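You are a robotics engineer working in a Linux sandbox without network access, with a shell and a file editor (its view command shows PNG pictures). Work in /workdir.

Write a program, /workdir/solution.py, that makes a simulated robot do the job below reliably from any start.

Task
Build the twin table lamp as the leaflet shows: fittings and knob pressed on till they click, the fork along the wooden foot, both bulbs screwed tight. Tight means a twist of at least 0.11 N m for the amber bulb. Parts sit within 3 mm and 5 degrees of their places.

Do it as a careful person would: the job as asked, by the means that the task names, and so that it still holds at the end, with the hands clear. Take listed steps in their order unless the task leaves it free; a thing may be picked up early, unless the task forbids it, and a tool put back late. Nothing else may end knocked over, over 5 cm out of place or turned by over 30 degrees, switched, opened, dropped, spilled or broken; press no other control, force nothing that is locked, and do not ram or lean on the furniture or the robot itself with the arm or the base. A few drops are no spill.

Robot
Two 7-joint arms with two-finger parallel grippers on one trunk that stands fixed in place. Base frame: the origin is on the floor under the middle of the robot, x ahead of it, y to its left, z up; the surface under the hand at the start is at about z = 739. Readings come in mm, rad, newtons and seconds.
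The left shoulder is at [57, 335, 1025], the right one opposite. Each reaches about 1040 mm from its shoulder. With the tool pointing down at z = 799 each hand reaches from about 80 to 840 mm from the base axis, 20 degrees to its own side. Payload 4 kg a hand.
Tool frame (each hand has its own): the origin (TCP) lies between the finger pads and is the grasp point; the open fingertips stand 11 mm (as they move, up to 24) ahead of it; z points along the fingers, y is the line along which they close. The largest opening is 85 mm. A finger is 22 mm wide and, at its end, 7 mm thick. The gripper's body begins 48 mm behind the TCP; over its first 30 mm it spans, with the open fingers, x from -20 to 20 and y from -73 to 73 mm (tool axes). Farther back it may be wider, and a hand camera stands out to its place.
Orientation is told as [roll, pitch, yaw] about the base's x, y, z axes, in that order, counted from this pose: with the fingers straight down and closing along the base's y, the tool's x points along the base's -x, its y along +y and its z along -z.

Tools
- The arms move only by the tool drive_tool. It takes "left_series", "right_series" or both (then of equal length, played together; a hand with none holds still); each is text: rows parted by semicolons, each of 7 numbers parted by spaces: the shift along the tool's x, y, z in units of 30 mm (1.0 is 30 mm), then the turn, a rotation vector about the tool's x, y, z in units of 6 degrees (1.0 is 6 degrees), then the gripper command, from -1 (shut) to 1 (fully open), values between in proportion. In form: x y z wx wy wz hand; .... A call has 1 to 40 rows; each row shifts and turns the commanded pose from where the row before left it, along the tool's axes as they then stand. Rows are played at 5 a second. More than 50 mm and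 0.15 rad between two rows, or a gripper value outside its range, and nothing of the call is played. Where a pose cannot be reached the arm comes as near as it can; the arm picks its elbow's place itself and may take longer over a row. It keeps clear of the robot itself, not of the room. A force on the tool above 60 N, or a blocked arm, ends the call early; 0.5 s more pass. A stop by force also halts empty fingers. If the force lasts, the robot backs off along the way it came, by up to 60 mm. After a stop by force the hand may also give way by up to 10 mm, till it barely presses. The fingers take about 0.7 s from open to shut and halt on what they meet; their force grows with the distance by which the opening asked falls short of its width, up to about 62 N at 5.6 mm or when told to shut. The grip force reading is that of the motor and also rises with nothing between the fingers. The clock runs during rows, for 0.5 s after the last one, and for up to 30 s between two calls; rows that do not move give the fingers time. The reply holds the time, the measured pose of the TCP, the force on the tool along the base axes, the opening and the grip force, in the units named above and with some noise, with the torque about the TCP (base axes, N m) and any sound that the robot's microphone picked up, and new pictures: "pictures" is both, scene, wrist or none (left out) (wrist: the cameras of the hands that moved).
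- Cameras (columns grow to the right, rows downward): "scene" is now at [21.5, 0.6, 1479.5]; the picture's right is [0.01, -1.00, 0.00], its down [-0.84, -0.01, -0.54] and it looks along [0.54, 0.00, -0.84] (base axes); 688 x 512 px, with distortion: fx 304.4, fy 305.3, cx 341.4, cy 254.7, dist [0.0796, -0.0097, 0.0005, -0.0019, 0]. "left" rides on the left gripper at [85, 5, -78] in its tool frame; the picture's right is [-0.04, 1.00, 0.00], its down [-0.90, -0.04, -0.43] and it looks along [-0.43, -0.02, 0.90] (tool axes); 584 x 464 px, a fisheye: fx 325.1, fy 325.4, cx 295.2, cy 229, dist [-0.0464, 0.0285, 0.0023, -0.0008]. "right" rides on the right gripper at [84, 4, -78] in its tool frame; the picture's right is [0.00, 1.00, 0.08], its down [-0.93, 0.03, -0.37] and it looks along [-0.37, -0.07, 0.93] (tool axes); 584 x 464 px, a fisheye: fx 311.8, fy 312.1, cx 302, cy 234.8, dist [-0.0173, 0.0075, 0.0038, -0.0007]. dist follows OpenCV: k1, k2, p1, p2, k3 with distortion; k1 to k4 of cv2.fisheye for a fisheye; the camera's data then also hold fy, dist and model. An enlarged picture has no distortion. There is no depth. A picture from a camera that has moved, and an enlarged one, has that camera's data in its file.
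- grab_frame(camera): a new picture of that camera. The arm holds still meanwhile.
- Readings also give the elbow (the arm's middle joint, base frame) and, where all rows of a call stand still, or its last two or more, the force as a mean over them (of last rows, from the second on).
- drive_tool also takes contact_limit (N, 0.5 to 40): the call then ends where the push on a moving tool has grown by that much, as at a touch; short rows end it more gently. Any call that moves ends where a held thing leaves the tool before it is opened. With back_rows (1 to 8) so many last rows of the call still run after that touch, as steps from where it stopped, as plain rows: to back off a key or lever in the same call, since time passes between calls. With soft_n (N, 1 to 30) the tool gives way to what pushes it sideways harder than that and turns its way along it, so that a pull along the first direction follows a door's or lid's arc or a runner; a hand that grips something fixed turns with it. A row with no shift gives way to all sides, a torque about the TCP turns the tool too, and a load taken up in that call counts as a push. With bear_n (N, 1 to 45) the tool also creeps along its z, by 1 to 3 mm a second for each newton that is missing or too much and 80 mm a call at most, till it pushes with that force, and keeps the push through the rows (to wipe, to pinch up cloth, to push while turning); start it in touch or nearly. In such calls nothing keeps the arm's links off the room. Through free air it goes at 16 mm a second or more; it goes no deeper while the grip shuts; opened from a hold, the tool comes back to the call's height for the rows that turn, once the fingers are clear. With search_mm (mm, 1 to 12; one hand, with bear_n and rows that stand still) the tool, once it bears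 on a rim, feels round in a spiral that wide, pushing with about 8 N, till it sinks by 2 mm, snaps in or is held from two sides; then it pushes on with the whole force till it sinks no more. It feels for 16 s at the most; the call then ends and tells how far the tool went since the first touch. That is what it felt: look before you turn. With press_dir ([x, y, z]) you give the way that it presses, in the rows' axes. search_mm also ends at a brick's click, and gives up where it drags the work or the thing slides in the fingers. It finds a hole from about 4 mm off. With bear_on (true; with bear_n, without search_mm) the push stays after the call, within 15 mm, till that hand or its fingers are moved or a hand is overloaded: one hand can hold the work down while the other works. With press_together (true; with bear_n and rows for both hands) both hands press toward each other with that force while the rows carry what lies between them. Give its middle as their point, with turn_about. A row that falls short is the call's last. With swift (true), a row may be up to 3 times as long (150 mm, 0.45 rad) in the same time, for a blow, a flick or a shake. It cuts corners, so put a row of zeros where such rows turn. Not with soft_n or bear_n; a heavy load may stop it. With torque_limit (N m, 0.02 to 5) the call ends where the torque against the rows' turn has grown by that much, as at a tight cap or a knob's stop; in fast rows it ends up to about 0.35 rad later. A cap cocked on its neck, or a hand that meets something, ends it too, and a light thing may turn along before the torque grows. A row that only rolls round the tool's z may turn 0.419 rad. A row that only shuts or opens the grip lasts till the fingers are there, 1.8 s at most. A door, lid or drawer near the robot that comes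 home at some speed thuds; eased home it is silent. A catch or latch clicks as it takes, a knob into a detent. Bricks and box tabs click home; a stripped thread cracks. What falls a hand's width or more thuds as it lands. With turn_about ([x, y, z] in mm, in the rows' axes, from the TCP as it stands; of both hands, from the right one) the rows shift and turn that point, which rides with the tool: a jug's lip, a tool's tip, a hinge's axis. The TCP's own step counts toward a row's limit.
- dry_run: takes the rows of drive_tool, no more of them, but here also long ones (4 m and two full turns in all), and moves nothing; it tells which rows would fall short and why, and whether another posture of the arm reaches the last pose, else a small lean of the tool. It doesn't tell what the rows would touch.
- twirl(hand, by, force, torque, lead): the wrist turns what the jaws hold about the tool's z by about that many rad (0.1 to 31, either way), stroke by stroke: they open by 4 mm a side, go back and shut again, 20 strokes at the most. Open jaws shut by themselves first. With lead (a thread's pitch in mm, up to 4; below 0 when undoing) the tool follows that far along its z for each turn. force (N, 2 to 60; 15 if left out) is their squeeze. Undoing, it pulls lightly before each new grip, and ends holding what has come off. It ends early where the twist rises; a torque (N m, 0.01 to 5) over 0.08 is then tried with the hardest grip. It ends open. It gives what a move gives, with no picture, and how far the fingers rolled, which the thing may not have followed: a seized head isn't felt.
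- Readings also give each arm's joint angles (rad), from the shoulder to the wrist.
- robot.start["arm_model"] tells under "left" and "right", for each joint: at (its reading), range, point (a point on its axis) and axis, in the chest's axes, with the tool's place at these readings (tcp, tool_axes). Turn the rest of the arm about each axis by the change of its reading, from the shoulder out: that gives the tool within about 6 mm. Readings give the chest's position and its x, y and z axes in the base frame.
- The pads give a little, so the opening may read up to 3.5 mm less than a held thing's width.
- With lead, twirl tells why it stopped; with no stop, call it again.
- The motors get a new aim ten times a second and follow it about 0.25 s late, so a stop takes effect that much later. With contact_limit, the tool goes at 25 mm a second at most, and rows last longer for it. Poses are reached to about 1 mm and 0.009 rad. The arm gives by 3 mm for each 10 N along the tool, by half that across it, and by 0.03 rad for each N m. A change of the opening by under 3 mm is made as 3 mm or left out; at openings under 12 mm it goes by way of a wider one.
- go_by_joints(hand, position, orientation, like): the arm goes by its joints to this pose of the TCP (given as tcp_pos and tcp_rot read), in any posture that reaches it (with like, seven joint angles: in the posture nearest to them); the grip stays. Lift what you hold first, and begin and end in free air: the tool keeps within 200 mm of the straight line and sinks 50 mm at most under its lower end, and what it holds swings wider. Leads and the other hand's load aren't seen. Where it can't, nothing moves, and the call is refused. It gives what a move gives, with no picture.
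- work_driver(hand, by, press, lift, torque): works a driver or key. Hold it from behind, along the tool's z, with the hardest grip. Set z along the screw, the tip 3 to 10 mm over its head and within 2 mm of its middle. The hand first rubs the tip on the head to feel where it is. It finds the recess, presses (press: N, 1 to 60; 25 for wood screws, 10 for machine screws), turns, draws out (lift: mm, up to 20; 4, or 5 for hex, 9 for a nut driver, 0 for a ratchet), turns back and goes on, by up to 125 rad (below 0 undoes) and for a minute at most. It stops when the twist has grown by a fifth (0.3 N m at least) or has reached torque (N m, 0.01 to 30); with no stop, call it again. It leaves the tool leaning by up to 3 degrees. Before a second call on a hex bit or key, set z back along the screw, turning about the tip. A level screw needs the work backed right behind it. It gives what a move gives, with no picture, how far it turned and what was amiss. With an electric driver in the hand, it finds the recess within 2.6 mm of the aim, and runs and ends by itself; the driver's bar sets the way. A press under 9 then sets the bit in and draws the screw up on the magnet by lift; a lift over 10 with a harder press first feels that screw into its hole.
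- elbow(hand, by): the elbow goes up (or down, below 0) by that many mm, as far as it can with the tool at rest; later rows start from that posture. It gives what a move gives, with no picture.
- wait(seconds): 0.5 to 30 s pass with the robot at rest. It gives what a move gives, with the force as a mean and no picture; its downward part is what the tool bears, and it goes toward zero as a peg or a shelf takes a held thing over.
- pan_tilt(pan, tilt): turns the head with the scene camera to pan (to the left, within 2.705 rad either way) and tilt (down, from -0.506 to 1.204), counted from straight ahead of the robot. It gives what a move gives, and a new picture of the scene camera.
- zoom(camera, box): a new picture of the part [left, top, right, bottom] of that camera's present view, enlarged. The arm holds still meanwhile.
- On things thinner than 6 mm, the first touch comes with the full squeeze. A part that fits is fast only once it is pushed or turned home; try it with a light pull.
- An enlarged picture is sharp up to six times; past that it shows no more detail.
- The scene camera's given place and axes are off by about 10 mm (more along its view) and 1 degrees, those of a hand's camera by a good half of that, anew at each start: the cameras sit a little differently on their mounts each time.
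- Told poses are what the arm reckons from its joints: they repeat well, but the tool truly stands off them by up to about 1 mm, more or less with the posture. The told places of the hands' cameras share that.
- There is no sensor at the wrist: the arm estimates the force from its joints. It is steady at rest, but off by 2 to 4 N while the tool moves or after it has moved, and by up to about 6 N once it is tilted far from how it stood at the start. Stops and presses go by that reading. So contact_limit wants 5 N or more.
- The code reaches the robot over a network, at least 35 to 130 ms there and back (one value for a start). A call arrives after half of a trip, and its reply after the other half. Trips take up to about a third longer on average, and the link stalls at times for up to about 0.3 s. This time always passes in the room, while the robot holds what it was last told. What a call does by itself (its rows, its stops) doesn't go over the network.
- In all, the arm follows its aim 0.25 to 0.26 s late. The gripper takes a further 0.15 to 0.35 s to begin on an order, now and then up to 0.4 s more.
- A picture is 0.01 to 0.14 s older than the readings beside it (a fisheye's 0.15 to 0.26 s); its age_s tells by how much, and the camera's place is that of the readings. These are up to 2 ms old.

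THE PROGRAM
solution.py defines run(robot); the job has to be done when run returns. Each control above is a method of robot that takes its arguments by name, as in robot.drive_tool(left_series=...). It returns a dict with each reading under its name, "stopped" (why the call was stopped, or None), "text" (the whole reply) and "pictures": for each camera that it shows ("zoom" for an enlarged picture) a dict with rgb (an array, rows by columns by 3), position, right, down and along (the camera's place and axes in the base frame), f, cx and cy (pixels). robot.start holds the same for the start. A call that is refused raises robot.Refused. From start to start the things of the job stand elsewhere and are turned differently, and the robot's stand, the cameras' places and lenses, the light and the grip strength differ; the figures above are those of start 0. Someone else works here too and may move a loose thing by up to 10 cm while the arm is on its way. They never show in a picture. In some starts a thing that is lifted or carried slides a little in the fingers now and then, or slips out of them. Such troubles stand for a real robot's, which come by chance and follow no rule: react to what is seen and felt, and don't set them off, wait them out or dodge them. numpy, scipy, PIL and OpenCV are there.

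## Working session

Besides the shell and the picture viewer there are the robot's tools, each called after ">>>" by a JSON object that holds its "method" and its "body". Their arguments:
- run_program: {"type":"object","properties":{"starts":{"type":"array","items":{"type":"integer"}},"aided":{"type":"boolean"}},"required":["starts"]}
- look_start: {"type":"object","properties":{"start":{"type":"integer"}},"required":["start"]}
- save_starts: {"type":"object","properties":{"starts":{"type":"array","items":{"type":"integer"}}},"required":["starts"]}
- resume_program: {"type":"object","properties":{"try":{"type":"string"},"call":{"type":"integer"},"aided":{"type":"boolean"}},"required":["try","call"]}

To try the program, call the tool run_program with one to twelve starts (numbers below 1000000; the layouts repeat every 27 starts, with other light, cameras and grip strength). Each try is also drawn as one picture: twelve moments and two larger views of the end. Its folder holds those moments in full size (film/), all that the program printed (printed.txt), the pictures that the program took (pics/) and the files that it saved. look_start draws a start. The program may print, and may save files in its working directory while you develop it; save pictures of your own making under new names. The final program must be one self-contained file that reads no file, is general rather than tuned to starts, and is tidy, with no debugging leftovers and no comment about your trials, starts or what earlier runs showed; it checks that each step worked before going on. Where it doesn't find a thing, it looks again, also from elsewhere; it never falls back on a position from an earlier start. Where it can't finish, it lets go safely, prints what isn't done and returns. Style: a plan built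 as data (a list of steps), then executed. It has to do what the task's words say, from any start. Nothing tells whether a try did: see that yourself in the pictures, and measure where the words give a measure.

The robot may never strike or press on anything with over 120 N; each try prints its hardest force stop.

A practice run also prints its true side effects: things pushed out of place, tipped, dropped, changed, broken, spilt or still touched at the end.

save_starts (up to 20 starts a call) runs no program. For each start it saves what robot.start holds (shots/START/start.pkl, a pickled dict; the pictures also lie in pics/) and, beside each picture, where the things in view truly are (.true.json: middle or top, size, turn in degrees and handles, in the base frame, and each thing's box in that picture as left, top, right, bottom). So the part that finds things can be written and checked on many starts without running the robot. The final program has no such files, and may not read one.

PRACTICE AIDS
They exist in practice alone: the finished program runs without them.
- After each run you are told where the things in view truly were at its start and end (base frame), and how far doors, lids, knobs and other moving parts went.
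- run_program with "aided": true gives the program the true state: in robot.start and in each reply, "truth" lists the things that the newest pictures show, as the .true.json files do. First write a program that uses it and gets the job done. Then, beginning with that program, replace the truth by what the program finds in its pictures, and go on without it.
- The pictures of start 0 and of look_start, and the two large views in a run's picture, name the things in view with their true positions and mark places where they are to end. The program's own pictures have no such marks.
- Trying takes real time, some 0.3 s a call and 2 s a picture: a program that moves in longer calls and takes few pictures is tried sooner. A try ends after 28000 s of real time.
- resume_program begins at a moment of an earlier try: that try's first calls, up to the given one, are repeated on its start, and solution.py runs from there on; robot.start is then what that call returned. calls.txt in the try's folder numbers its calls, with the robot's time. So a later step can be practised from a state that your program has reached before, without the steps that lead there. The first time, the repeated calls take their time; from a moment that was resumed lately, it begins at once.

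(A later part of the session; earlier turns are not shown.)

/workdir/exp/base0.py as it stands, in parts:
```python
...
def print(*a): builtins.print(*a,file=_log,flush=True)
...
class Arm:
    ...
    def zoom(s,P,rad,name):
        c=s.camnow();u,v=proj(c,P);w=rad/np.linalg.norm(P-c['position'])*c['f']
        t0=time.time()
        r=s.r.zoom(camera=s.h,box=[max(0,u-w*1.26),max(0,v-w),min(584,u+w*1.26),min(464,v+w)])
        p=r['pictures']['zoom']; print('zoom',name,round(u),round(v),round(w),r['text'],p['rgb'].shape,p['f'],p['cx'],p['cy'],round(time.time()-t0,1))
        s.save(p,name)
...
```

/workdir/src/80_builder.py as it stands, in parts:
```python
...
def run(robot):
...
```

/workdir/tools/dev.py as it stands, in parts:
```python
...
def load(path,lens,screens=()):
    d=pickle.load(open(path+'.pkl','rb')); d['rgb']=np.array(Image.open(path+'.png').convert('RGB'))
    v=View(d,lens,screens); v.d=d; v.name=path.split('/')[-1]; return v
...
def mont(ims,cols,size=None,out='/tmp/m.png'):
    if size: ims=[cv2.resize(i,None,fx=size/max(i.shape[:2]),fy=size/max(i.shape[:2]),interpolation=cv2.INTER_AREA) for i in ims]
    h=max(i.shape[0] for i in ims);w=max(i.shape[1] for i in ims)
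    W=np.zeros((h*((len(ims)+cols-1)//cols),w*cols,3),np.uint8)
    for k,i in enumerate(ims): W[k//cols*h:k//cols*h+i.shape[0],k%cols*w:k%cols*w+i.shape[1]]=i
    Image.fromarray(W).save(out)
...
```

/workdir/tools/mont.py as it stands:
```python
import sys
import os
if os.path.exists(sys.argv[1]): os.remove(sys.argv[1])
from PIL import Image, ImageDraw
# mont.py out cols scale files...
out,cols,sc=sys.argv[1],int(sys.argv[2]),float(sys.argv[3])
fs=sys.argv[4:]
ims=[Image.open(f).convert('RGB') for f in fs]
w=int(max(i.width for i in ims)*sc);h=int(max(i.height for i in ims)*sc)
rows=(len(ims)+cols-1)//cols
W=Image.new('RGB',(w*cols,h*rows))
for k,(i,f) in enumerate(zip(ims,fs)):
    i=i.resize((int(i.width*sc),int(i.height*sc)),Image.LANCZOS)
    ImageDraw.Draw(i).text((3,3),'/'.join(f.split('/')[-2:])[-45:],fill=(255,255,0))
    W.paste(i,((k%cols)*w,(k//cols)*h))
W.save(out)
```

>>> {"method": "run_program", "body": {"starts": [1101,1102,1104,1105,2723,2726]}}

```text
start 1101: the program ran to its end; ended at 1133 s after 506 calls; force stops 0; side effects: none; picture: runs/053_start1101/film.png
truly, at the start (base frame, mm): wooden lamp foot middle [431.0, 6.0, 758.0], turned -92.0 degrees; drilled pipe shade middle [395.0, 208.0, 765.0], turned 102.0 degrees; drilled pipe shade middle [716.0, 260.0, 765.0], turned -49.0 degrees; black dimmer knob middle [673.0, 173.0, 739.0], turned -148.0 degrees; white stem pipe middle [630.0, 125.0, 769.0], turned -103.0 degrees; grey pipe fork middle [722.0, 18.0, 777.0], turned -174.0 degrees; red end cap middle [460.0, 199.0, 740.0], turned -52.0 degrees; black lamp holder middle [699.0, -115.0, 754.0], turned 90.0 degrees; amber bulb middle [433.0, -208.0, 744.0], turned 133.0 degrees; black lamp holder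 middle [607.0, 36.0, 754.0], turned 167.0 degrees; amber bulb middle [732.0, -279.0, 744.0], turned -149.0 degrees; opal bulb middle [596.0, 243.0, 763.0], turned -138.0 degrees; white cable gland middle [560.0, 283.0, 751.0], turned -138.0 degrees; blue gland nut middle [526.0, 321.0, 755.0], turned -138.0 degrees; drilled parts block middle [560.0, 283.0, 742.0], turned -138.0 degrees; four-hole block middle [624.0, -225.0, 740.0], turned -101.0 degrees
truly, at the end (base frame, mm): wooden lamp foot middle [430.0, 6.0, 758.0], turned -92.0 degrees; drilled pipe shade middle [440.0, -55.0, 929.0], turned 72.0 degrees; drilled pipe shade middle [444.0, 67.0, 929.0], turned 11.0 degrees; black dimmer knob middle [401.0, -49.0, 773.0], turned 167.0 degrees; white stem pipe middle [442.0, 6.0, 806.0], turned -132.0 degrees; grey pipe fork middle [442.0, 6.0, 859.0], turned -92.0 degrees; red end cap middle [442.0, 6.0, 884.0], turned -97.0 degrees; black lamp holder middle [444.0, 66.0, 902.0], turned 120.0 degrees; amber bulb middle [440.0, -54.0, 938.0], turned 135.0 degrees; black lamp holder middle [440.0, -54.0, 902.0], turned 167.0 degrees; amber bulb middle [444.0, 66.0, 938.0], turned -149.0 degrees; cream lamp holder middle [523.0, 433.0, 750.0], turned -38.0 degrees; black lamp body middle [656.0, 705.0, 790.0], turned -75.0 degrees; silver reflector cone middle [627.0, 429.0, 747.0], turned 59.0 degrees; slim shade jar middle [735.0, 491.0, 775.0], turned -52.0 degrees; blue gland nut middle [526.0, 321.0, 755.0], turned -138.0 degrees
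The lamp is built.

start 1102: the program ran to its end; ended at 1216 s after 546 calls; force stops 0; side effects: none; picture: runs/053_start1102/film.png
truly, at the start (base frame, mm): wooden lamp foot middle [591.0, 21.0, 763.0], turned -5.0 degrees; drilled pipe shade middle [585.0, 219.0, 769.0], turned 110.0 degrees; drilled pipe shade middle [741.0, 302.0, 769.0], turned -97.0 degrees; black dimmer knob middle [472.0, 189.0, 745.0], turned 51.0 degrees; white stem pipe middle [567.0, 128.0, 773.0], turned -71.0 degrees; grey pipe fork middle [734.0, 84.0, 786.0], turned -79.0 degrees; red end cap middle [652.0, 295.0, 746.0], turned 8.0 degrees; black lamp holder middle [436.0, -34.0, 758.0], turned -143.0 degrees; amber bulb middle [754.0, -56.0, 750.0], turned 83.0 degrees; black lamp holder middle [503.0, -186.0, 758.0], turned -82.0 degrees; amber bulb middle [711.0, -219.0, 750.0], turned 1.0 degrees; blue gland nut middle [523.0, 278.0, 759.0], turned -31.0 degrees; white cable gland middle [548.0, 319.0, 756.0], turned -31.0 degrees; opal bulb middle [574.0, 363.0, 767.0], turned -31.0 degrees; drilled parts block middle [548.0, 319.0, 747.0], turned -31.0 degrees; cream lamp holder middle [481.0, 380.0, 755.0], turned -34.0 degrees
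truly, at the end (base frame, mm): wooden lamp foot middle [591.0, 21.0, 763.0], turned -5.0 degrees; drilled pipe shade middle [649.0, 27.0, 925.0], turned 142.0 degrees; drilled pipe shade middle [535.0, 37.0, 925.0], turned -109.0 degrees; black dimmer knob middle [643.0, -9.0, 777.0], turned 42.0 degrees; white stem pipe middle [592.0, 32.0, 808.0], turned -86.0 degrees; grey pipe fork middle [592.0, 32.0, 858.0], turned -5.0 degrees; red end cap middle [592.0, 32.0, 883.0], turned 72.0 degrees; black lamp holder middle [650.0, 27.0, 899.0], turned -128.0 degrees; amber bulb middle [649.0, 27.0, 934.0], turned -18.0 degrees; black lamp holder middle [535.0, 37.0, 899.0], turned -55.0 degrees; amber bulb middle [535.0, 37.0, 934.0], turned 109.0 degrees; silver reflector cone middle [611.0, 468.0, 751.0], turned 75.0 degrees; slim shade jar middle [698.0, 583.0, 784.0], turned -63.0 degrees; cream lamp holder middle [481.0, 380.0, 755.0], turned -34.0 degrees; opal bulb middle [574.0, 363.0, 767.0], turned -31.0 degrees; white cable gland middle [548.0, 319.0, 756.0], turned -31.0 degrees
first shade: the shade is not where it was
The lamp is built.

start 1104: the program ran to its end; ended at 1154 s after 464 calls; force stops 0; side effects: none; picture: runs/053_start1104/film.png
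truly, at the start (base frame, mm): wooden lamp foot middle [632.0, -27.0, 762.0], turned 81.0 degrees; drilled pipe shade middle [672.0, 122.0, 768.0], turned -89.0 degrees; drilled pipe shade middle [858.0, 156.0, 768.0], turned 115.0 degrees; black dimmer knob middle [474.0, -129.0, 744.0], turned -16.0 degrees; white stem pipe middle [525.0, 19.0, 772.0], turned -85.0 degrees; grey pipe fork middle [761.0, -22.0, 785.0], turned -99.0 degrees; red end cap middle [376.0, -66.0, 745.0], turned 93.0 degrees; black lamp holder middle [739.0, -204.0, 757.0], turned -124.0 degrees; amber bulb middle [456.0, 14.0, 749.0], turned 157.0 degrees; black lamp holder middle [731.0, -368.0, 757.0], turned -175.0 degrees; amber bulb middle [470.0, -226.0, 749.0], turned -43.0 degrees; blue gland nut middle [621.0, 204.0, 758.0], turned -52.0 degrees; cream lamp holder middle [512.0, 341.0, 754.0], turned -126.0 degrees; silver reflector cone middle [598.0, 302.0, 752.0], turned 63.0 degrees; white cable gland middle [659.0, 233.0, 755.0], turned -52.0 degrees; drilled parts block middle [659.0, 233.0, 746.0], turned -52.0 degrees
truly, at the end (base frame, mm): wooden lamp foot middle [630.0, -25.0, 762.0], turned 79.0 degrees; drilled pipe shade middle [631.0, 34.0, 924.0], turned -74.0 degrees; drilled pipe shade middle [608.0, -79.0, 924.0], turned 100.0 degrees; black dimmer knob middle [666.0, 23.0, 776.0], turned -3.0 degrees; white stem pipe middle [619.0, -23.0, 807.0], turned -88.0 degrees; grey pipe fork middle [619.0, -23.0, 857.0], turned -101.0 degrees; red end cap middle [619.0, -23.0, 881.0], turned 91.0 degrees; black lamp holder middle [608.0, -79.0, 898.0], turned -112.0 degrees; amber bulb middle [608.0, -79.0, 932.0], turned -74.0 degrees; black lamp holder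 middle [630.0, 33.0, 898.0], turned -143.0 degrees; amber bulb middle [630.0, 33.0, 932.0], turned -141.0 degrees; cream lamp holder middle [512.0, 341.0, 754.0], turned -126.0 degrees; black lamp body middle [758.0, 636.0, 791.0], turned -69.0 degrees; silver reflector cone middle [598.0, 302.0, 752.0], turned 63.0 degrees; four-hole block middle [601.0, -299.0, 745.0], turned 109.0 degrees; slim shade jar middle [772.0, 330.0, 784.0], turned -149.0 degrees
The lamp is built.

start 1105: the program ran to its end; ended at 1057 s after 463 calls; force stops 0; side effects: none; picture: runs/053_start1105/film.png
truly, at the start (base frame, mm): wooden lamp foot middle [569.0, -14.0, 773.0], turned -95.0 degrees; drilled pipe shade middle [437.0, 221.0, 779.0], turned -93.0 degrees; drilled pipe shade middle [652.0, 248.0, 779.0], turned 58.0 degrees; black dimmer knob middle [453.0, -248.0, 754.0], turned 59.0 degrees; white stem pipe middle [535.0, 146.0, 784.0], turned -113.0 degrees; grey pipe fork middle [686.0, -15.0, 798.0], turned -13.0 degrees; red end cap middle [538.0, 206.0, 755.0], turned 50.0 degrees; black lamp holder middle [656.0, -286.0, 768.0], turned -157.0 degrees; amber bulb middle [675.0, 151.0, 759.0], turned 69.0 degrees; black lamp holder middle [382.0, -80.0, 768.0], turned 53.0 degrees; amber bulb middle [463.0, 117.0, 759.0], turned 42.0 degrees; blue gland nut middle [497.0, 322.0, 769.0], turned -89.0 degrees; white cable gland middle [549.0, 323.0, 765.0], turned -89.0 degrees; cream lamp holder middle [466.0, 393.0, 764.0], turned -123.0 degrees; opal bulb middle [604.0, 324.0, 777.0], turned -89.0 degrees; drilled parts block middle [549.0, 323.0, 756.0], turned -89.0 degrees
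truly, at the end (base frame, mm): wooden lamp foot middle [570.0, -15.0, 773.0], turned -95.0 degrees; drilled pipe shade middle [576.0, -78.0, 947.0], turned -123.0 degrees; drilled pipe shade middle [587.0, 45.0, 947.0], turned -41.0 degrees; black dimmer knob middle [537.0, -70.0, 788.0], turned 75.0 degrees; white stem pipe middle [582.0, -16.0, 821.0], turned -114.0 degrees; grey pipe fork middle [582.0, -16.0, 875.0], turned -95.0 degrees; red end cap middle [582.0, -16.0, 901.0], turned 111.0 degrees; black lamp holder middle [576.0, -77.0, 919.0], turned -127.0 degrees; amber bulb middle [587.0, 45.0, 956.0], turned 68.0 degrees; black lamp holder middle [587.0, 45.0, 919.0], turned 73.0 degrees; amber bulb middle [576.0, -77.0, 956.0], turned 114.0 degrees; cream lamp holder middle [466.0, 393.0, 764.0], turned -123.0 degrees; black lamp body middle [667.0, 707.0, 805.0], turned -70.0 degrees; slim shade jar middle [705.0, 472.0, 791.0], turned -80.0 degrees; silver reflector cone middle [621.0, 404.0, 762.0], turned 66.0 degrees; blue gland nut middle [497.0, 322.0, 769.0], turned -89.0 degrees
The lamp is built.

start 2723: the program ran to its end; ended at 1162 s after 495 calls; force stops 0; side effects: none; picture: runs/053_start2723/film.png
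truly, at the start (base frame, mm): wooden lamp foot middle [587.0, -8.0, 777.0], turned -177.0 degrees; drilled pipe shade middle [572.0, 96.0, 783.0], turned -89.0 degrees; drilled pipe shade middle [701.0, 292.0, 783.0], turned 16.0 degrees; black dimmer knob middle [777.0, -83.0, 758.0], turned 57.0 degrees; white stem pipe middle [607.0, 251.0, 787.0], turned -74.0 degrees; grey pipe fork middle [758.0, 165.0, 801.0], turned -94.0 degrees; red end cap middle [540.0, 269.0, 759.0], turned -147.0 degrees; black lamp holder middle [507.0, -172.0, 772.0], turned 94.0 degrees; amber bulb middle [733.0, 15.0, 763.0], turned -90.0 degrees; black lamp holder middle [431.0, -183.0, 772.0], turned -172.0 degrees; amber bulb middle [740.0, -250.0, 763.0], turned -33.0 degrees; blue gland nut middle [570.0, 349.0, 773.0], turned -60.0 degrees; cream lamp holder middle [489.0, 418.0, 768.0], turned -40.0 degrees; white cable gland middle [613.0, 373.0, 769.0], turned -60.0 degrees; drilled parts block middle [613.0, 373.0, 761.0], turned -60.0 degrees; opal bulb middle [658.0, 399.0, 781.0], turned -60.0 degrees
truly, at the end (base frame, mm): wooden lamp foot middle [528.0, -7.0, 777.0], turned -177.0 degrees; drilled pipe shade middle [469.0, -21.0, 943.0], turned -104.0 degrees; drilled pipe shade middle [586.0, -15.0, 943.0], turned -104.0 degrees; black dimmer knob middle [471.0, 17.0, 791.0], turned 72.0 degrees; white stem pipe middle [528.0, -18.0, 823.0], turned -86.0 degrees; grey pipe fork middle [528.0, -18.0, 875.0], turned -177.0 degrees; red end cap middle [528.0, -18.0, 900.0], turned 168.0 degrees; black lamp holder middle [469.0, -22.0, 916.0], turned 108.0 degrees; amber bulb middle [587.0, -15.0, 952.0], turned -142.0 degrees; black lamp holder middle [587.0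, -15.0, 917.0], turned -158.0 degrees; amber bulb middle [469.0, -22.0, 952.0], turned -41.0 degrees; cream lamp holder middle [489.0, 418.0, 768.0], turned -40.0 degrees; silver reflector cone middle [598.0, 465.0, 765.0], turned 53.0 degrees; slim shade jar middle [700.0, 556.0, 792.0], turned -118.0 degrees; blue gland nut middle [570.0, 349.0, 773.0], turned -60.0 degrees; opal bulb middle [658.0, 399.0, 781.0], turned -60.0 degrees
The lamp is built.

start 2726: the program ran to its end; ended at 1191 s after 504 calls; force stops 0; side effects: none; picture: runs/053_start2726/film.png
truly, at the start (base frame, mm): wooden lamp foot middle [596.0, -122.0, 767.0], turned -99.0 degrees; drilled pipe shade middle [422.0, -7.0, 773.0], turned -70.0 degrees; drilled pipe shade middle [711.0, 100.0, 773.0], turned 110.0 degrees; black dimmer knob middle [692.0, -421.0, 748.0], turned 78.0 degrees; white stem pipe middle [506.0, 60.0, 777.0], turned -95.0 degrees; grey pipe fork middle [724.0, -36.0, 790.0], turned -98.0 degrees; red end cap middle [616.0, 127.0, 749.0], turned 88.0 degrees; black lamp holder middle [481.0, -313.0, 762.0], turned 73.0 degrees; amber bulb middle [726.0, -177.0, 753.0], turned -21.0 degrees; black lamp holder middle [460.0, -162.0, 762.0], turned -121.0 degrees; amber bulb middle [694.0, -319.0, 753.0], turned 121.0 degrees; four-hole block middle [613.0, -301.0, 749.0], turned -96.0 degrees; blue gland nut middle [614.0, 202.0, 763.0], turned -88.0 degrees; cream lamp holder middle [565.0, 320.0, 759.0], turned -98.0 degrees; white cable gland middle [662.0, 204.0, 759.0], turned -88.0 degrees; drilled parts block middle [662.0, 204.0, 751.0], turned -88.0 degrees
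truly, at the end (base frame, mm): wooden lamp foot middle [596.0, -122.0, 767.0], turned -98.0 degrees; drilled pipe shade middle [598.0, -181.0, 931.0], turned -100.0 degrees; drilled pipe shade middle [615.0, -66.0, 931.0], turned 95.0 degrees; black dimmer knob middle [562.0, -172.0, 781.0], turned 109.0 degrees; white stem pipe middle [607.0, -124.0, 812.0], turned -121.0 degrees; grey pipe fork middle [607.0, -124.0, 863.0], turned -99.0 degrees; red end cap middle [607.0, -124.0, 888.0], turned 88.0 degrees; black lamp holder middle [598.0, -181.0, 905.0], turned 89.0 degrees; amber bulb middle [598.0, -181.0, 940.0], turned 177.0 degrees; black lamp holder middle [616.0, -66.0, 904.0], turned -120.0 degrees; amber bulb middle [616.0, -66.0, 939.0], turned 28.0 degrees; cream lamp holder middle [565.0, 320.0, 759.0], turned -98.0 degrees; four-hole block middle [613.0, -301.0, 749.0], turned -96.0 degrees; black lamp body middle [823.0, 564.0, 797.0], turned -97.0 degrees; silver reflector cone middle [665.0, 285.0, 756.0], turned 89.0 degrees; slim shade jar middle [789.0, 337.0, 787.0], turned -74.0 degrees
The lamp is built.
```

>>> {"method": "run_program", "body": {"starts": [54014,54010,81017,81002,270008,270019]}}

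```text
start 54014: the program ran to its end; ended at 1195 s after 522 calls; force stops 0; side effects: none; picture: runs/054_start54014/film.png
truly, at the start (base frame, mm): wooden lamp foot middle [652.0, -115.0, 772.0], turned -84.0 degrees; drilled pipe shade middle [733.0, 171.0, 779.0], turned 67.0 degrees; drilled pipe shade middle [643.0, 136.0, 779.0], turned 170.0 degrees; black dimmer knob middle [787.0, -165.0, 755.0], turned 93.0 degrees; white stem pipe middle [545.0, -3.0, 783.0], turned -90.0 degrees; grey pipe fork middle [808.0, -64.0, 796.0], turned 83.0 degrees; red end cap middle [630.0, 56.0, 756.0], turned -108.0 degrees; black lamp holder middle [581.0, -358.0, 769.0], turned 133.0 degrees; amber bulb middle [522.0, -172.0, 760.0], turned 9.0 degrees; black lamp holder middle [472.0, -74.0, 768.0], turned 43.0 degrees; amber bulb middle [792.0, -252.0, 759.0], turned -7.0 degrees; four-hole block middle [666.0, -319.0, 755.0], turned -138.0 degrees; blue gland nut middle [669.0, 266.0, 769.0], turned -111.0 degrees; cream lamp holder middle [618.0, 322.0, 765.0], turned -136.0 degrees; white cable gland middle [714.0, 249.0, 766.0], turned -111.0 degrees; drilled parts block middle [714.0, 249.0, 757.0], turned -111.0 degrees
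truly, at the end (base frame, mm): wooden lamp foot middle [551.0, -35.0, 772.0], turned -84.0 degrees; drilled pipe shade middle [556.0, 23.0, 935.0], turned 7.0 degrees; drilled pipe shade middle [567.0, -91.0, 935.0], turned 145.0 degrees; black dimmer knob middle [530.0, -92.0, 787.0], turned -57.0 degrees; white stem pipe middle [562.0, -34.0, 818.0], turned -106.0 degrees; grey pipe fork middle [562.0, -34.0, 868.0], turned 96.0 degrees; red end cap middle [562.0, -34.0, 893.0], turned -63.0 degrees; black lamp holder middle [556.0, 23.0, 909.0], turned -134.0 degrees; amber bulb middle [567.0, -91.0, 944.0], turned 105.0 degrees; black lamp holder middle [567.0, -92.0, 909.0], turned 28.0 degrees; amber bulb middle [556.0, 23.0, 944.0], turned -165.0 degrees; cream lamp holder middle [618.0, 322.0, 765.0], turned -136.0 degrees; four-hole block middle [666.0, -319.0, 755.0], turned -138.0 degrees; blue gland nut middle [669.0, 266.0, 769.0], turned -111.0 degrees; silver reflector cone middle [725.0, 326.0, 761.0], turned 37.0 degrees; black lamp body middle [829.0, 659.0, 802.0], turned -101.0 degrees
The lamp is built.

start 54010: the program ran to its end; ended at 1070 s after 455 calls; force stops 0; side effects: none; picture: runs/054_start54010/film.png
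truly, at the start (base frame, mm): wooden lamp foot middle [552.0, 29.0, 760.0], turned -36.0 degrees; drilled pipe shade middle [419.0, 168.0, 767.0], turned -83.0 degrees; drilled pipe shade middle [720.0, 196.0, 767.0], turned -53.0 degrees; black dimmer knob middle [751.0, -61.0, 743.0], turned -168.0 degrees; white stem pipe middle [565.0, 203.0, 771.0], turned -59.0 degrees; grey pipe fork middle [725.0, 98.0, 779.0], turned 61.0 degrees; red end cap middle [548.0, 273.0, 743.0], turned -165.0 degrees; black lamp holder middle [489.0, -186.0, 756.0], turned -139.0 degrees; amber bulb middle [780.0, -238.0, 747.0], turned 148.0 degrees; black lamp holder middle [771.0, -139.0, 756.0], turned 164.0 degrees; amber bulb middle [707.0, -253.0, 747.0], turned -61.0 degrees; blue gland nut middle [512.0, 359.0, 757.0], turned -96.0 degrees; opal bulb middle [611.0, 348.0, 765.0], turned -96.0 degrees; white cable gland middle [560.0, 354.0, 753.0], turned -96.0 degrees; drilled parts block middle [560.0, 354.0, 745.0], turned -96.0 degrees; cream lamp holder middle [474.0, 429.0, 753.0], turned -75.0 degrees
truly, at the end (base frame, mm): wooden lamp foot middle [553.0, 30.0, 760.0], turned -36.0 degrees; drilled pipe shade middle [512.0, 72.0, 924.0], turned -98.0 degrees; drilled pipe shade middle [606.0, 5.0, 924.0], turned -68.0 degrees; black dimmer knob middle [581.0, -23.0, 775.0], turned -154.0 degrees; white stem pipe middle [559.0, 39.0, 806.0], turned -76.0 degrees; grey pipe fork middle [559.0, 39.0, 856.0], turned -36.0 degrees; red end cap middle [559.0, 39.0, 881.0], turned 135.0 degrees; black lamp holder middle [606.0, 5.0, 897.0], turned -124.0 degrees; amber bulb middle [512.0, 72.0, 932.0], turned 7.0 degrees; black lamp holder middle [512.0, 72.0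, 897.0], turned -165.0 degrees; amber bulb middle [606.0, 5.0, 932.0], turned 92.0 degrees; cream lamp holder middle [474.0, 429.0, 753.0], turned -75.0 degrees; blue gland nut middle [512.0, 359.0, 757.0], turned -96.0 degrees; slim shade jar middle [711.0, 554.0, 779.0], turned -141.0 degrees; white cable gland middle [560.0, 354.0, 753.0], turned -96.0 degrees; opal bulb middle [611.0, 348.0, 765.0], turned -96.0 degrees
The lamp is built.

start 81017: the program ran to its end; ended at 1769 s after 829 calls; force stops 0; side effects: tl bulb1 on the floor; picture: runs/054_start81017/film.png
truly, at the start (base frame, mm): wooden lamp foot middle [658.0, 18.0, 761.0], turned -87.0 degrees; drilled pipe shade middle [548.0, 236.0, 767.0], turned -77.0 degrees; drilled pipe shade middle [785.0, -91.0, 767.0], turned 117.0 degrees; black dimmer knob middle [646.0, 152.0, 743.0], turned 64.0 degrees; white stem pipe middle [634.0, 242.0, 772.0], turned -126.0 degrees; grey pipe fork middle [738.0, 239.0, 779.0], turned 22.0 degrees; red end cap middle [368.0, 86.0, 744.0], turned 167.0 degrees; black lamp holder middle [459.0, -95.0, 757.0], turned -51.0 degrees; amber bulb middle [784.0, -211.0, 748.0], turned -5.0 degrees; black lamp holder middle [484.0, 78.0, 757.0], turned -171.0 degrees; amber bulb middle [568.0, -50.0, 748.0], turned -38.0 degrees; four-hole block middle [646.0, -175.0, 744.0], turned -67.0 degrees; opal bulb middle [607.0, 351.0, 765.0], turned -95.0 degrees; blue gland nut middle [508.0, 360.0, 758.0], turned -95.0 degrees; white cable gland middle [556.0, 356.0, 754.0], turned -95.0 degrees; drilled parts block middle [556.0, 356.0, 746.0], turned -95.0 degrees
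truly, at the end (base frame, mm): wooden lamp foot middle [579.0, 58.0, 761.0], turned -87.0 degrees; drilled pipe shade middle [548.0, 236.0, 767.0], turned -77.0 degrees; drilled pipe shade middle [785.0, -91.0, 767.0], turned 117.0 degrees; black dimmer knob middle [555.0, 3.0, 775.0], turned 34.0 degrees; white stem pipe middle [590.0, 58.0, 806.0], turned -141.0 degrees; grey pipe fork middle [590.0, 58.0, 857.0], turned 92.0 degrees; red end cap middle [590.0, 58.0, 881.0], turned -58.0 degrees; black lamp holder middle [592.0, 1.0, 898.0], turned -37.0 degrees; amber bulb middle [592.0, 2.0, 933.0], turned -34.0 degrees; black lamp holder middle [587.0, 116.0, 898.0], turned 114.0 degrees; amber bulb middle [75.0, 535.0, 8.0], turned -114.0 degrees; cream lamp holder middle [501.0, 432.0, 753.0], turned -73.0 degrees; slim shade jar middle [699.0, 534.0, 778.0], turned -103.0 degrees; blue gland nut middle [508.0, 360.0, 758.0], turned -95.0 degrees; silver reflector cone middle [637.0, 460.0, 751.0], turned 100.0 degrees; white cable gland middle [556.0, 356.0, 754.0], turned -95.0 degrees
second bulb: the bulb slipped out of the fingers
second bulb: no bulb is to be seen
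second bulb: no bulb is to be seen
second bulb: no bulb is to be seen
second bulb: no bulb is to be seen
second bulb: no bulb is to be seen
second bulb: no bulb is to be seen
second bulb: no bulb is to be seen
Not done: screw_in second bulb; set_on first shade; set_on second shade; straighten fork

start 81002: the program ran to its end; ended at 1319 s after 593 calls; force stops 0; side effects: none; picture: runs/054_start81002/film.png
truly, at the start (base frame, mm): wooden lamp foot middle [598.0, 7.0, 761.0], turned -87.0 degrees; drilled pipe shade middle [753.0, 242.0, 767.0], turned -80.0 degrees; drilled pipe shade middle [565.0, 219.0, 767.0], turned 50.0 degrees; black dimmer knob middle [519.0, -300.0, 743.0], turned 56.0 degrees; white stem pipe middle [479.0, 116.0, 772.0], turned -108.0 degrees; grey pipe fork middle [777.0, 58.0, 785.0], turned -149.0 degrees; red end cap middle [625.0, 208.0, 744.0], turned 3.0 degrees; black lamp holder middle [472.0, -27.0, 757.0], turned -61.0 degrees; amber bulb middle [780.0, -238.0, 748.0], turned 170.0 degrees; black lamp holder middle [528.0, -166.0, 757.0], turned 7.0 degrees; amber bulb middle [680.0, 64.0, 748.0], turned 118.0 degrees; blue gland nut middle [523.0, 339.0, 758.0], turned -118.0 degrees; opal bulb middle [612.0, 291.0, 765.0], turned -118.0 degrees; white cable gland middle [566.0, 316.0, 754.0], turned -118.0 degrees; drilled parts block middle [566.0, 316.0, 745.0], turned -118.0 degrees; cream lamp holder middle [561.0, 413.0, 753.0], turned -95.0 degrees
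truly, at the end (base frame, mm): wooden lamp foot middle [598.0, 6.0, 761.0], turned -87.0 degrees; drilled pipe shade middle [607.0, 66.0, 925.0], turned 115.0 degrees; drilled pipe shade middle [613.0, -50.0, 926.0], turned 35.0 degrees; black dimmer knob middle [575.0, -50.0, 775.0], turned 86.0 degrees; white stem pipe middle [610.0, 7.0, 807.0], turned -107.0 degrees; grey pipe fork middle [610.0, 7.0, 858.0], turned -87.0 degrees; red end cap middle [610.0, 7.0, 882.0], turned -11.0 degrees; black lamp holder middle [606.0, 65.0, 899.0], turned -46.0 degrees; amber bulb middle [613.0, -51.0, 934.0], turned -110.0 degrees; black lamp holder middle [613.0, -51.0, 899.0], turned 22.0 degrees; amber bulb middle [606.0, 65.0, 934.0], turned -156.0 degrees; cream lamp holder middle [561.0, 413.0, 753.0], turned -95.0 degrees; black lamp body middle [665.0, 716.0, 791.0], turned -53.0 degrees; blue gland nut middle [523.0, 339.0, 758.0], turned -118.0 degrees; slim shade jar middle [724.0, 454.0, 781.0], turned -147.0 degrees; silver reflector cone middle [658.0, 409.0, 751.0], turned 87.0 degrees
first bulb: the bulb is not where it was
The lamp is built.

start 270008: the program ran to its end; ended at 1288 s after 544 calls; force stops 0; side effects: none; picture: runs/054_start270008/film.png
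truly, at the start (base frame, mm): wooden lamp foot middle [577.0, 51.0, 769.0], turned -90.0 degrees; drilled pipe shade middle [709.0, 197.0, 775.0], turned -158.0 degrees; drilled pipe shade middle [460.0, 112.0, 775.0], turned -79.0 degrees; black dimmer knob middle [372.0, 148.0, 750.0], turned -79.0 degrees; white stem pipe middle [416.0, 62.0, 780.0], turned -76.0 degrees; grey pipe fork middle [729.0, 52.0, 793.0], turned -105.0 degrees; red end cap middle [659.0, 26.0, 751.0], turned -113.0 degrees; black lamp holder middle [700.0, -95.0, 764.0], turned -94.0 degrees; amber bulb middle [612.0, 190.0, 755.0], turned 28.0 degrees; black lamp holder middle [462.0, -107.0, 764.0], turned 122.0 degrees; amber bulb middle [735.0, -172.0, 755.0], turned -154.0 degrees; blue gland nut middle [495.0, 317.0, 765.0], turned -62.0 degrees; white cable gland middle [540.0, 340.0, 762.0], turned -62.0 degrees; opal bulb middle [587.0, 365.0, 773.0], turned -62.0 degrees; drilled parts block middle [540.0, 340.0, 753.0], turned -62.0 degrees; cream lamp holder middle [550.0, 459.0, 761.0], turned -91.0 degrees
truly, at the end (base frame, mm): wooden lamp foot middle [577.0, 51.0, 769.0], turned -90.0 degrees; drilled pipe shade middle [588.0, 110.0, 939.0], turned -176.0 degrees; drilled pipe shade middle [589.0, -8.0, 938.0], turned -94.0 degrees; black dimmer knob middle [550.0, -5.0, 784.0], turned -80.0 degrees; white stem pipe middle [589.0, 51.0, 816.0], turned -106.0 degrees; grey pipe fork middle [589.0, 51.0, 868.0], turned -90.0 degrees; red end cap middle [589.0, 51.0, 894.0], turned 126.0 degrees; black lamp holder middle [589.0, 111.0, 912.0], turned -63.0 degrees; amber bulb middle [589.0, -9.0, 948.0], turned 45.0 degrees; black lamp holder middle [589.0,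 -9.0, 911.0], turned 122.0 degrees; amber bulb middle [588.0, 110.0, 948.0], turned 150.0 degrees; cream lamp holder middle [550.0, 459.0, 761.0], turned -91.0 degrees; silver reflector cone middle [617.0, 437.0, 757.0], turned 97.0 degrees; opal bulb middle [587.0, 365.0, 773.0], turned -62.0 degrees; slim shade jar middle [712.0, 454.0, 787.0], turned -99.0 degrees; white cable gland middle [540.0, 340.0, 762.0], turned -62.0 degrees
The lamp is built.

start 270019: the program ran to its end; ended at 1260 s after 527 calls; force stops 0; side effects: none; picture: runs/054_start270019/film.png
truly, at the start (base frame, mm): wooden lamp foot middle [579.0, -25.0, 765.0], turned -76.0 degrees; drilled pipe shade middle [419.0, 247.0, 771.0], turned 132.0 degrees; drilled pipe shade middle [679.0, 189.0, 771.0], turned 12.0 degrees; black dimmer knob middle [466.0, 52.0, 748.0], turned 38.0 degrees; white stem pipe middle [518.0, 106.0, 776.0], turned -100.0 degrees; grey pipe fork middle [740.0, -9.0, 783.0], turned 172.0 degrees; red end cap middle [740.0, 200.0, 748.0], turned 160.0 degrees; black lamp holder middle [708.0, -183.0, 761.0], turned 177.0 degrees; amber bulb middle [466.0, -65.0, 752.0], turned -119.0 degrees; black lamp holder middle [465.0, -177.0, 761.0], turned -14.0 degrees; amber bulb middle [793.0, -254.0, 752.0], turned -23.0 degrees; blue gland nut middle [539.0, 253.0, 762.0], turned -50.0 degrees; white cable gland middle [576.0, 283.0, 758.0], turned -50.0 degrees; opal bulb middle [615.0, 316.0, 770.0], turned -50.0 degrees; drilled parts block middle [576.0, 283.0, 750.0], turned -50.0 degrees; four-hole block middle [591.0, -233.0, 748.0], turned 83.0 degrees
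truly, at the end (base frame, mm): wooden lamp foot middle [539.0, 25.0, 765.0], turned -79.0 degrees; drilled pipe shade middle [540.0, 83.0, 928.0], turned 117.0 degrees; drilled pipe shade middle [561.0, -29.0, 927.0], turned -3.0 degrees; black dimmer knob middle [524.0, -32.0, 780.0], turned 19.0 degrees; white stem pipe middle [550.0, 28.0, 810.0], turned -103.0 degrees; grey pipe fork middle [550.0, 28.0, 861.0], turned 101.0 degrees; red end cap middle [550.0, 28.0, 885.0], turned 98.0 degrees; black lamp holder middle [539.0, 84.0, 902.0], turned -167.0 degrees; amber bulb middle [539.0, 83.0, 936.0], turned -30.0 degrees; black lamp holder middle [561.0, -29.0, 902.0], turned -2.0 degrees; amber bulb middle [561.0, -28.0, 936.0], turned 146.0 degrees; cream lamp holder middle [499.0, 414.0, 758.0], turned -100.0 degrees; slim shade jar middle [685.0, 447.0, 787.0], turned -53.0 degrees; silver reflector cone middle [596.0, 416.0, 756.0], turned 82.0 degrees; black lamp body middle [638.0, 739.0, 795.0], turned -64.0 degrees; opal bulb middle [615.0, 316.0, 770.0], turned -50.0 degrees
The lamp is built.
```

View /workdir/runs/053_start1102/film.png

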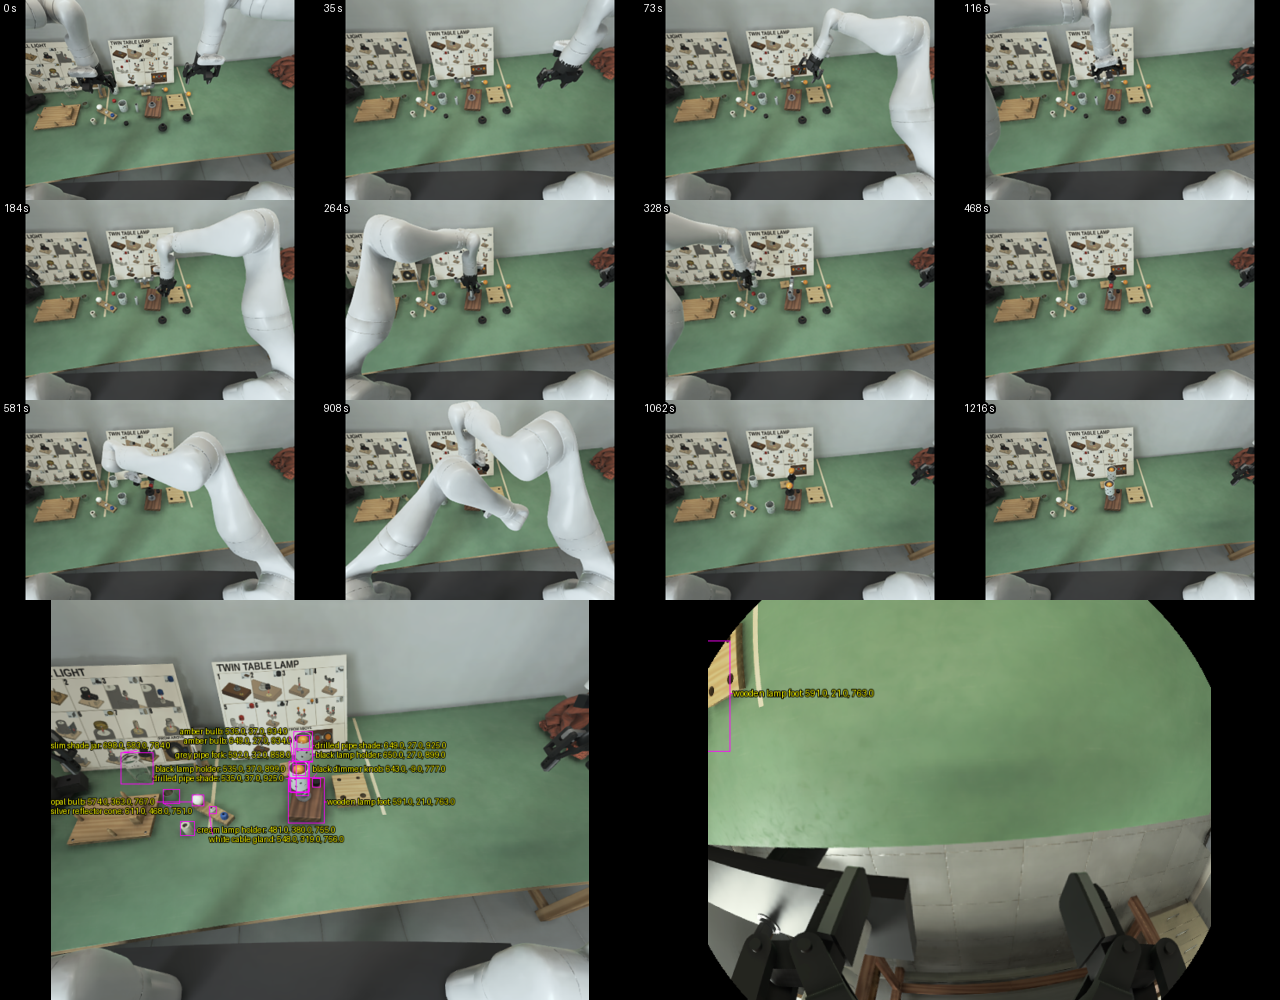

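```bash
cd /workdir; R=runs/054_start81017; ls $R/film; ls $R/pics | wc -l; head -3 $R/calls.txt | cut -c1-200; grep -n "left the tool\|thud" $R/calls.txt | cut -c1-200; n=$(grep -n "twirl" $R/calls.txt | tail -1 | cut -d: -f1); sed -n "$n,$((n+75))p" $R/calls.txt | cut -c1-75
```

```text
00_0s.png
01_33s.png
02_97s.png
03_175s.png
04_250s.png
05_387s.png
06_553s.png
07_911s.png
08_1073s.png
09_1264s.png
10_1559s.png
11_1769s.png
666
1 1.2 s pan_tilt
2 3.1 s drive_tool
3 4.7 s drive_tool
358 813.1 s twirl
359 814.3 s drive_tool
360 816.9 s drive_tool
361 820.9 s drive_tool
362 822.5 s drive_tool
363 825.3 s drive_tool
364 830.1 s drive_tool
365 834.7 s drive_tool
366 838.9 s drive_tool
367 839.0 s zoom
368 844.7 s drive_tool
369 845.1 s dry_run
370 845.2 s dry_run
371 845.3 s dry_run
372 848.6 s dry_run
373 853.8 s drive_tool
374 853.9 s zoom
375 857.6 s drive_tool
376 857.7 s zoom
377 861.4 s drive_tool
378 861.5 s zoom
379 865.1 s drive_tool
380 865.2 s zoom
381 866.9 s drive_tool
382 867.0 s zoom
383 870.2 s drive_tool
384 872.1 s drive_tool
385 874.1 s drive_tool
386 874.2 s zoom
387 875.0 s dry_run
388 880.3 s drive_tool
389 884.0 s drive_tool
390 884.1 s zoom
391 889.1 s drive_tool
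392 891.7 s drive_tool
393 891.8 s zoom
394 893.8 s drive_tool
395 893.9 s zoom
396 896.1 s drive_tool
397 896.2 s zoom
398 899.0 s drive_tool
399 899.1 s zoom
400 901.3 s drive_tool
401 901.4 s zoom
402 903.6 s drive_tool
403 903.7 s zoom
404 907.4 s drive_tool
405 911.0 s drive_tool
406 911.0 s zoom
407 913.1 s drive_tool
408 913.1 s zoom
409 915.4 s drive_tool
410 915.5 s zoom
411 918.1 s drive_tool
412 918.2 s zoom
413 920.4 s drive_tool
414 920.5 s zoom
415 922.7 s drive_tool
416 922.8 s zoom
417 929.4 s drive_tool
418 929.5 s zoom
419 933.7 s drive_tool
420 933.8 s zoom
421 936.6 s drive_tool
422 936.6 s zoom
423 940.1 s drive_tool
424 940.2 s zoom
425 945.1 s drive_tool
426 945.1 s zoom
427 950.0 s drive_tool
428 950.1 s zoom
429 953.5 s drive_tool
430 953.6 s zoom
431 957.8 s drive_tool
432 957.9 s zoom
433 962.7 s drive_tool
```

```bash
cd /workdir && R=runs/054_start81017; python - <<'EOF'
import glob,json,numpy as np,subprocess
R='/workdir/runs/054_start81017'
calls=[l.split() for l in open(R+'/calls.txt')];z=[int(c[0]) for c in calls if c[3]=='zoom']
P=sorted(glob.glob(R+'/pics/*zoom.json'));print(len(z),len(P))
sel=[]
for n,p in zip(z,P):
    if 379<=n<=418:
        d=json.load(open(p));print(n,np.round(d['position']),np.round(d['along'],2));sel.append(p[:-4]+'png')
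subprocess.run(['python','tools/mont.py','/tmp/m.png','6','0.3']+sel[:12])
EOF
```

```text
329 329
380 [ 556. -178.  853.] [ 0.    0.69 -0.72]
382 [ 543. -164.  825.] [ 0.09  0.68 -0.73]
386 [ 544. -152.  829.] [ 0.09  0.68 -0.73]
390 [  26.   -0. 1484.] [ 0.58  0.   -0.81]
393 [ 516.  315. 1126.] [-0.29 -0.02 -0.96]
395 [ 618.  325. 1143.] [ 0.01 -0.02 -1.  ]
397 [ 762.  314. 1146.] [ 0.06 -0.02 -1.  ]
399 [ 762.   74. 1145.] [ 0.06 -0.01 -1.  ]
401 [ 617.   85. 1144.] [ 0.01 -0.02 -1.  ]
403 [ 468.   74. 1138.] [-0.09 -0.02 -1.  ]
406 [ 512. -325. 1119.] [-0.26 -0.04 -0.96]
408 [ 615. -334. 1136.] [ 0.03 -0.05 -1.  ]
410 [ 759. -324. 1139.] [ 0.09 -0.04 -1.  ]
412 [ 760.  -84. 1138.] [ 0.09 -0.04 -1.  ]
414 [ 614.  -95. 1136.] [ 0.04 -0.04 -1.  ]
416 [ 464.  -85. 1133.] [-0.07 -0.04 -1.  ]
418 [ 425.  -74. 1089.] [ 0.35 -0.07 -0.93]
```

View /tmp/m.png

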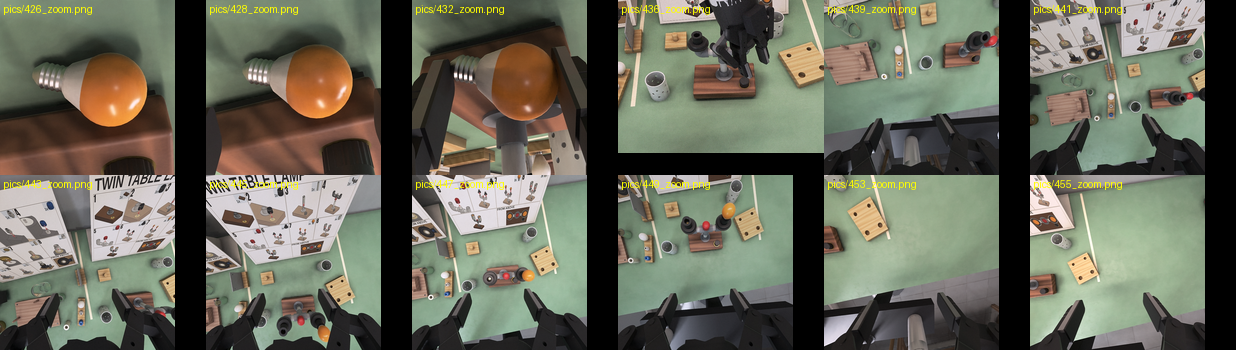

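```bash
cd /workdir && python tools/mont.py /tmp/m.png 3 0.7 runs/054_start81017/pics/432_zoom.png runs/049_start296/v372.png runs/049_start323/v428.png; cat exp/res.py; cat tools/build.sh; cat runs/054_start81017/pics/432_zoom.json | tr -d ' \n' | cut -c1-400; ls runs/054_start81017/pics/43*
```

```text
import glob
def restore(robot,run,call):
    s=pickle.load(open('/workdir/shots/0/start.pkl','rb'))
    robot.start.update({k:s[k] for k in ('arm_model','chest position','chest axes') if k not in robot.start})
    robot.start['pictures']={h:robot.grab_frame(camera=h)['pictures'][h] for h in ('left','right')}
    b=Builder(robot);run='/workdir/runs/'+run
    old=lambda pre:[pickle.load(open(f,'rb')) for n,f in sorted((int(f.split('/'+pre)[-1][:-4]),f) for f in glob.glob(f'{run}/{pre}*.pkl')) if n<=call]
    V=old('v');bb=old('bench')[-1];d=[v for v in V if v['camera']=='scene'][-1]
    for a in b.rig.arms:
        v=[v for v in V if v['camera']==a.hand][-1];a.lens.fix,a.lens.table_tint=v['fix'],np.r_[v['tint'],4.8][:3];a.asked_gap=a.gap
    b.rig.lens.fix,b.rig.lens.table_tint=d['head'][0],np.r_[d['head'][1],4.8][:3]
    B=Bench(d['lamp']['foot'][1],bb['scale']);B.table=bb['table']
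    B.lamp={k:Part(kind,B.shapes[kind],p) for k,(kind,p) in d['lamp'].items()}
    B.loose=[Part(kind,B.shapes[kind],p) for kind,p in bb['loose'] if any(st.kind==kind and st.name not in B.lamp for st in PLAN)]
    B.corner=np.array([200,-700,B.table+2.5]);free=(np.arange(64)+0.5)>bb['heights'][...,None]
    B.clutter=5*(depths(free.transpose(2,0,1))-depths(~free.transpose(2,0,1)))
    b.bench,b.planner=B,Planner(b.rig,B);return b
cd /workdir; cat src/*.py > solution.py; for f in "$@"; do cat exp/$f.py >> solution.py; done; python3 -c "import ast;ast.parse(open('/workdir/solution.py').read())"
{"position":[544.5,-151.7,829.1],"right":[-0.9711,0.2226,0.0852],"down":[0.2196,0.697,0.6826],"along":[0.0926,0.6816,-0.7258],"f":726.2,"cx":337.2,"cy":-46.7,"age_s":0.23}
runs/054_start81017/pics/432_zoom.json
runs/054_start81017/pics/432_zoom.png
runs/054_start81017/pics/436_zoom.json
runs/054_start81017/pics/436_zoom.png
runs/054_start81017/pics/439_zoom.json
runs/054_start81017/pics/439_zoom.png
```

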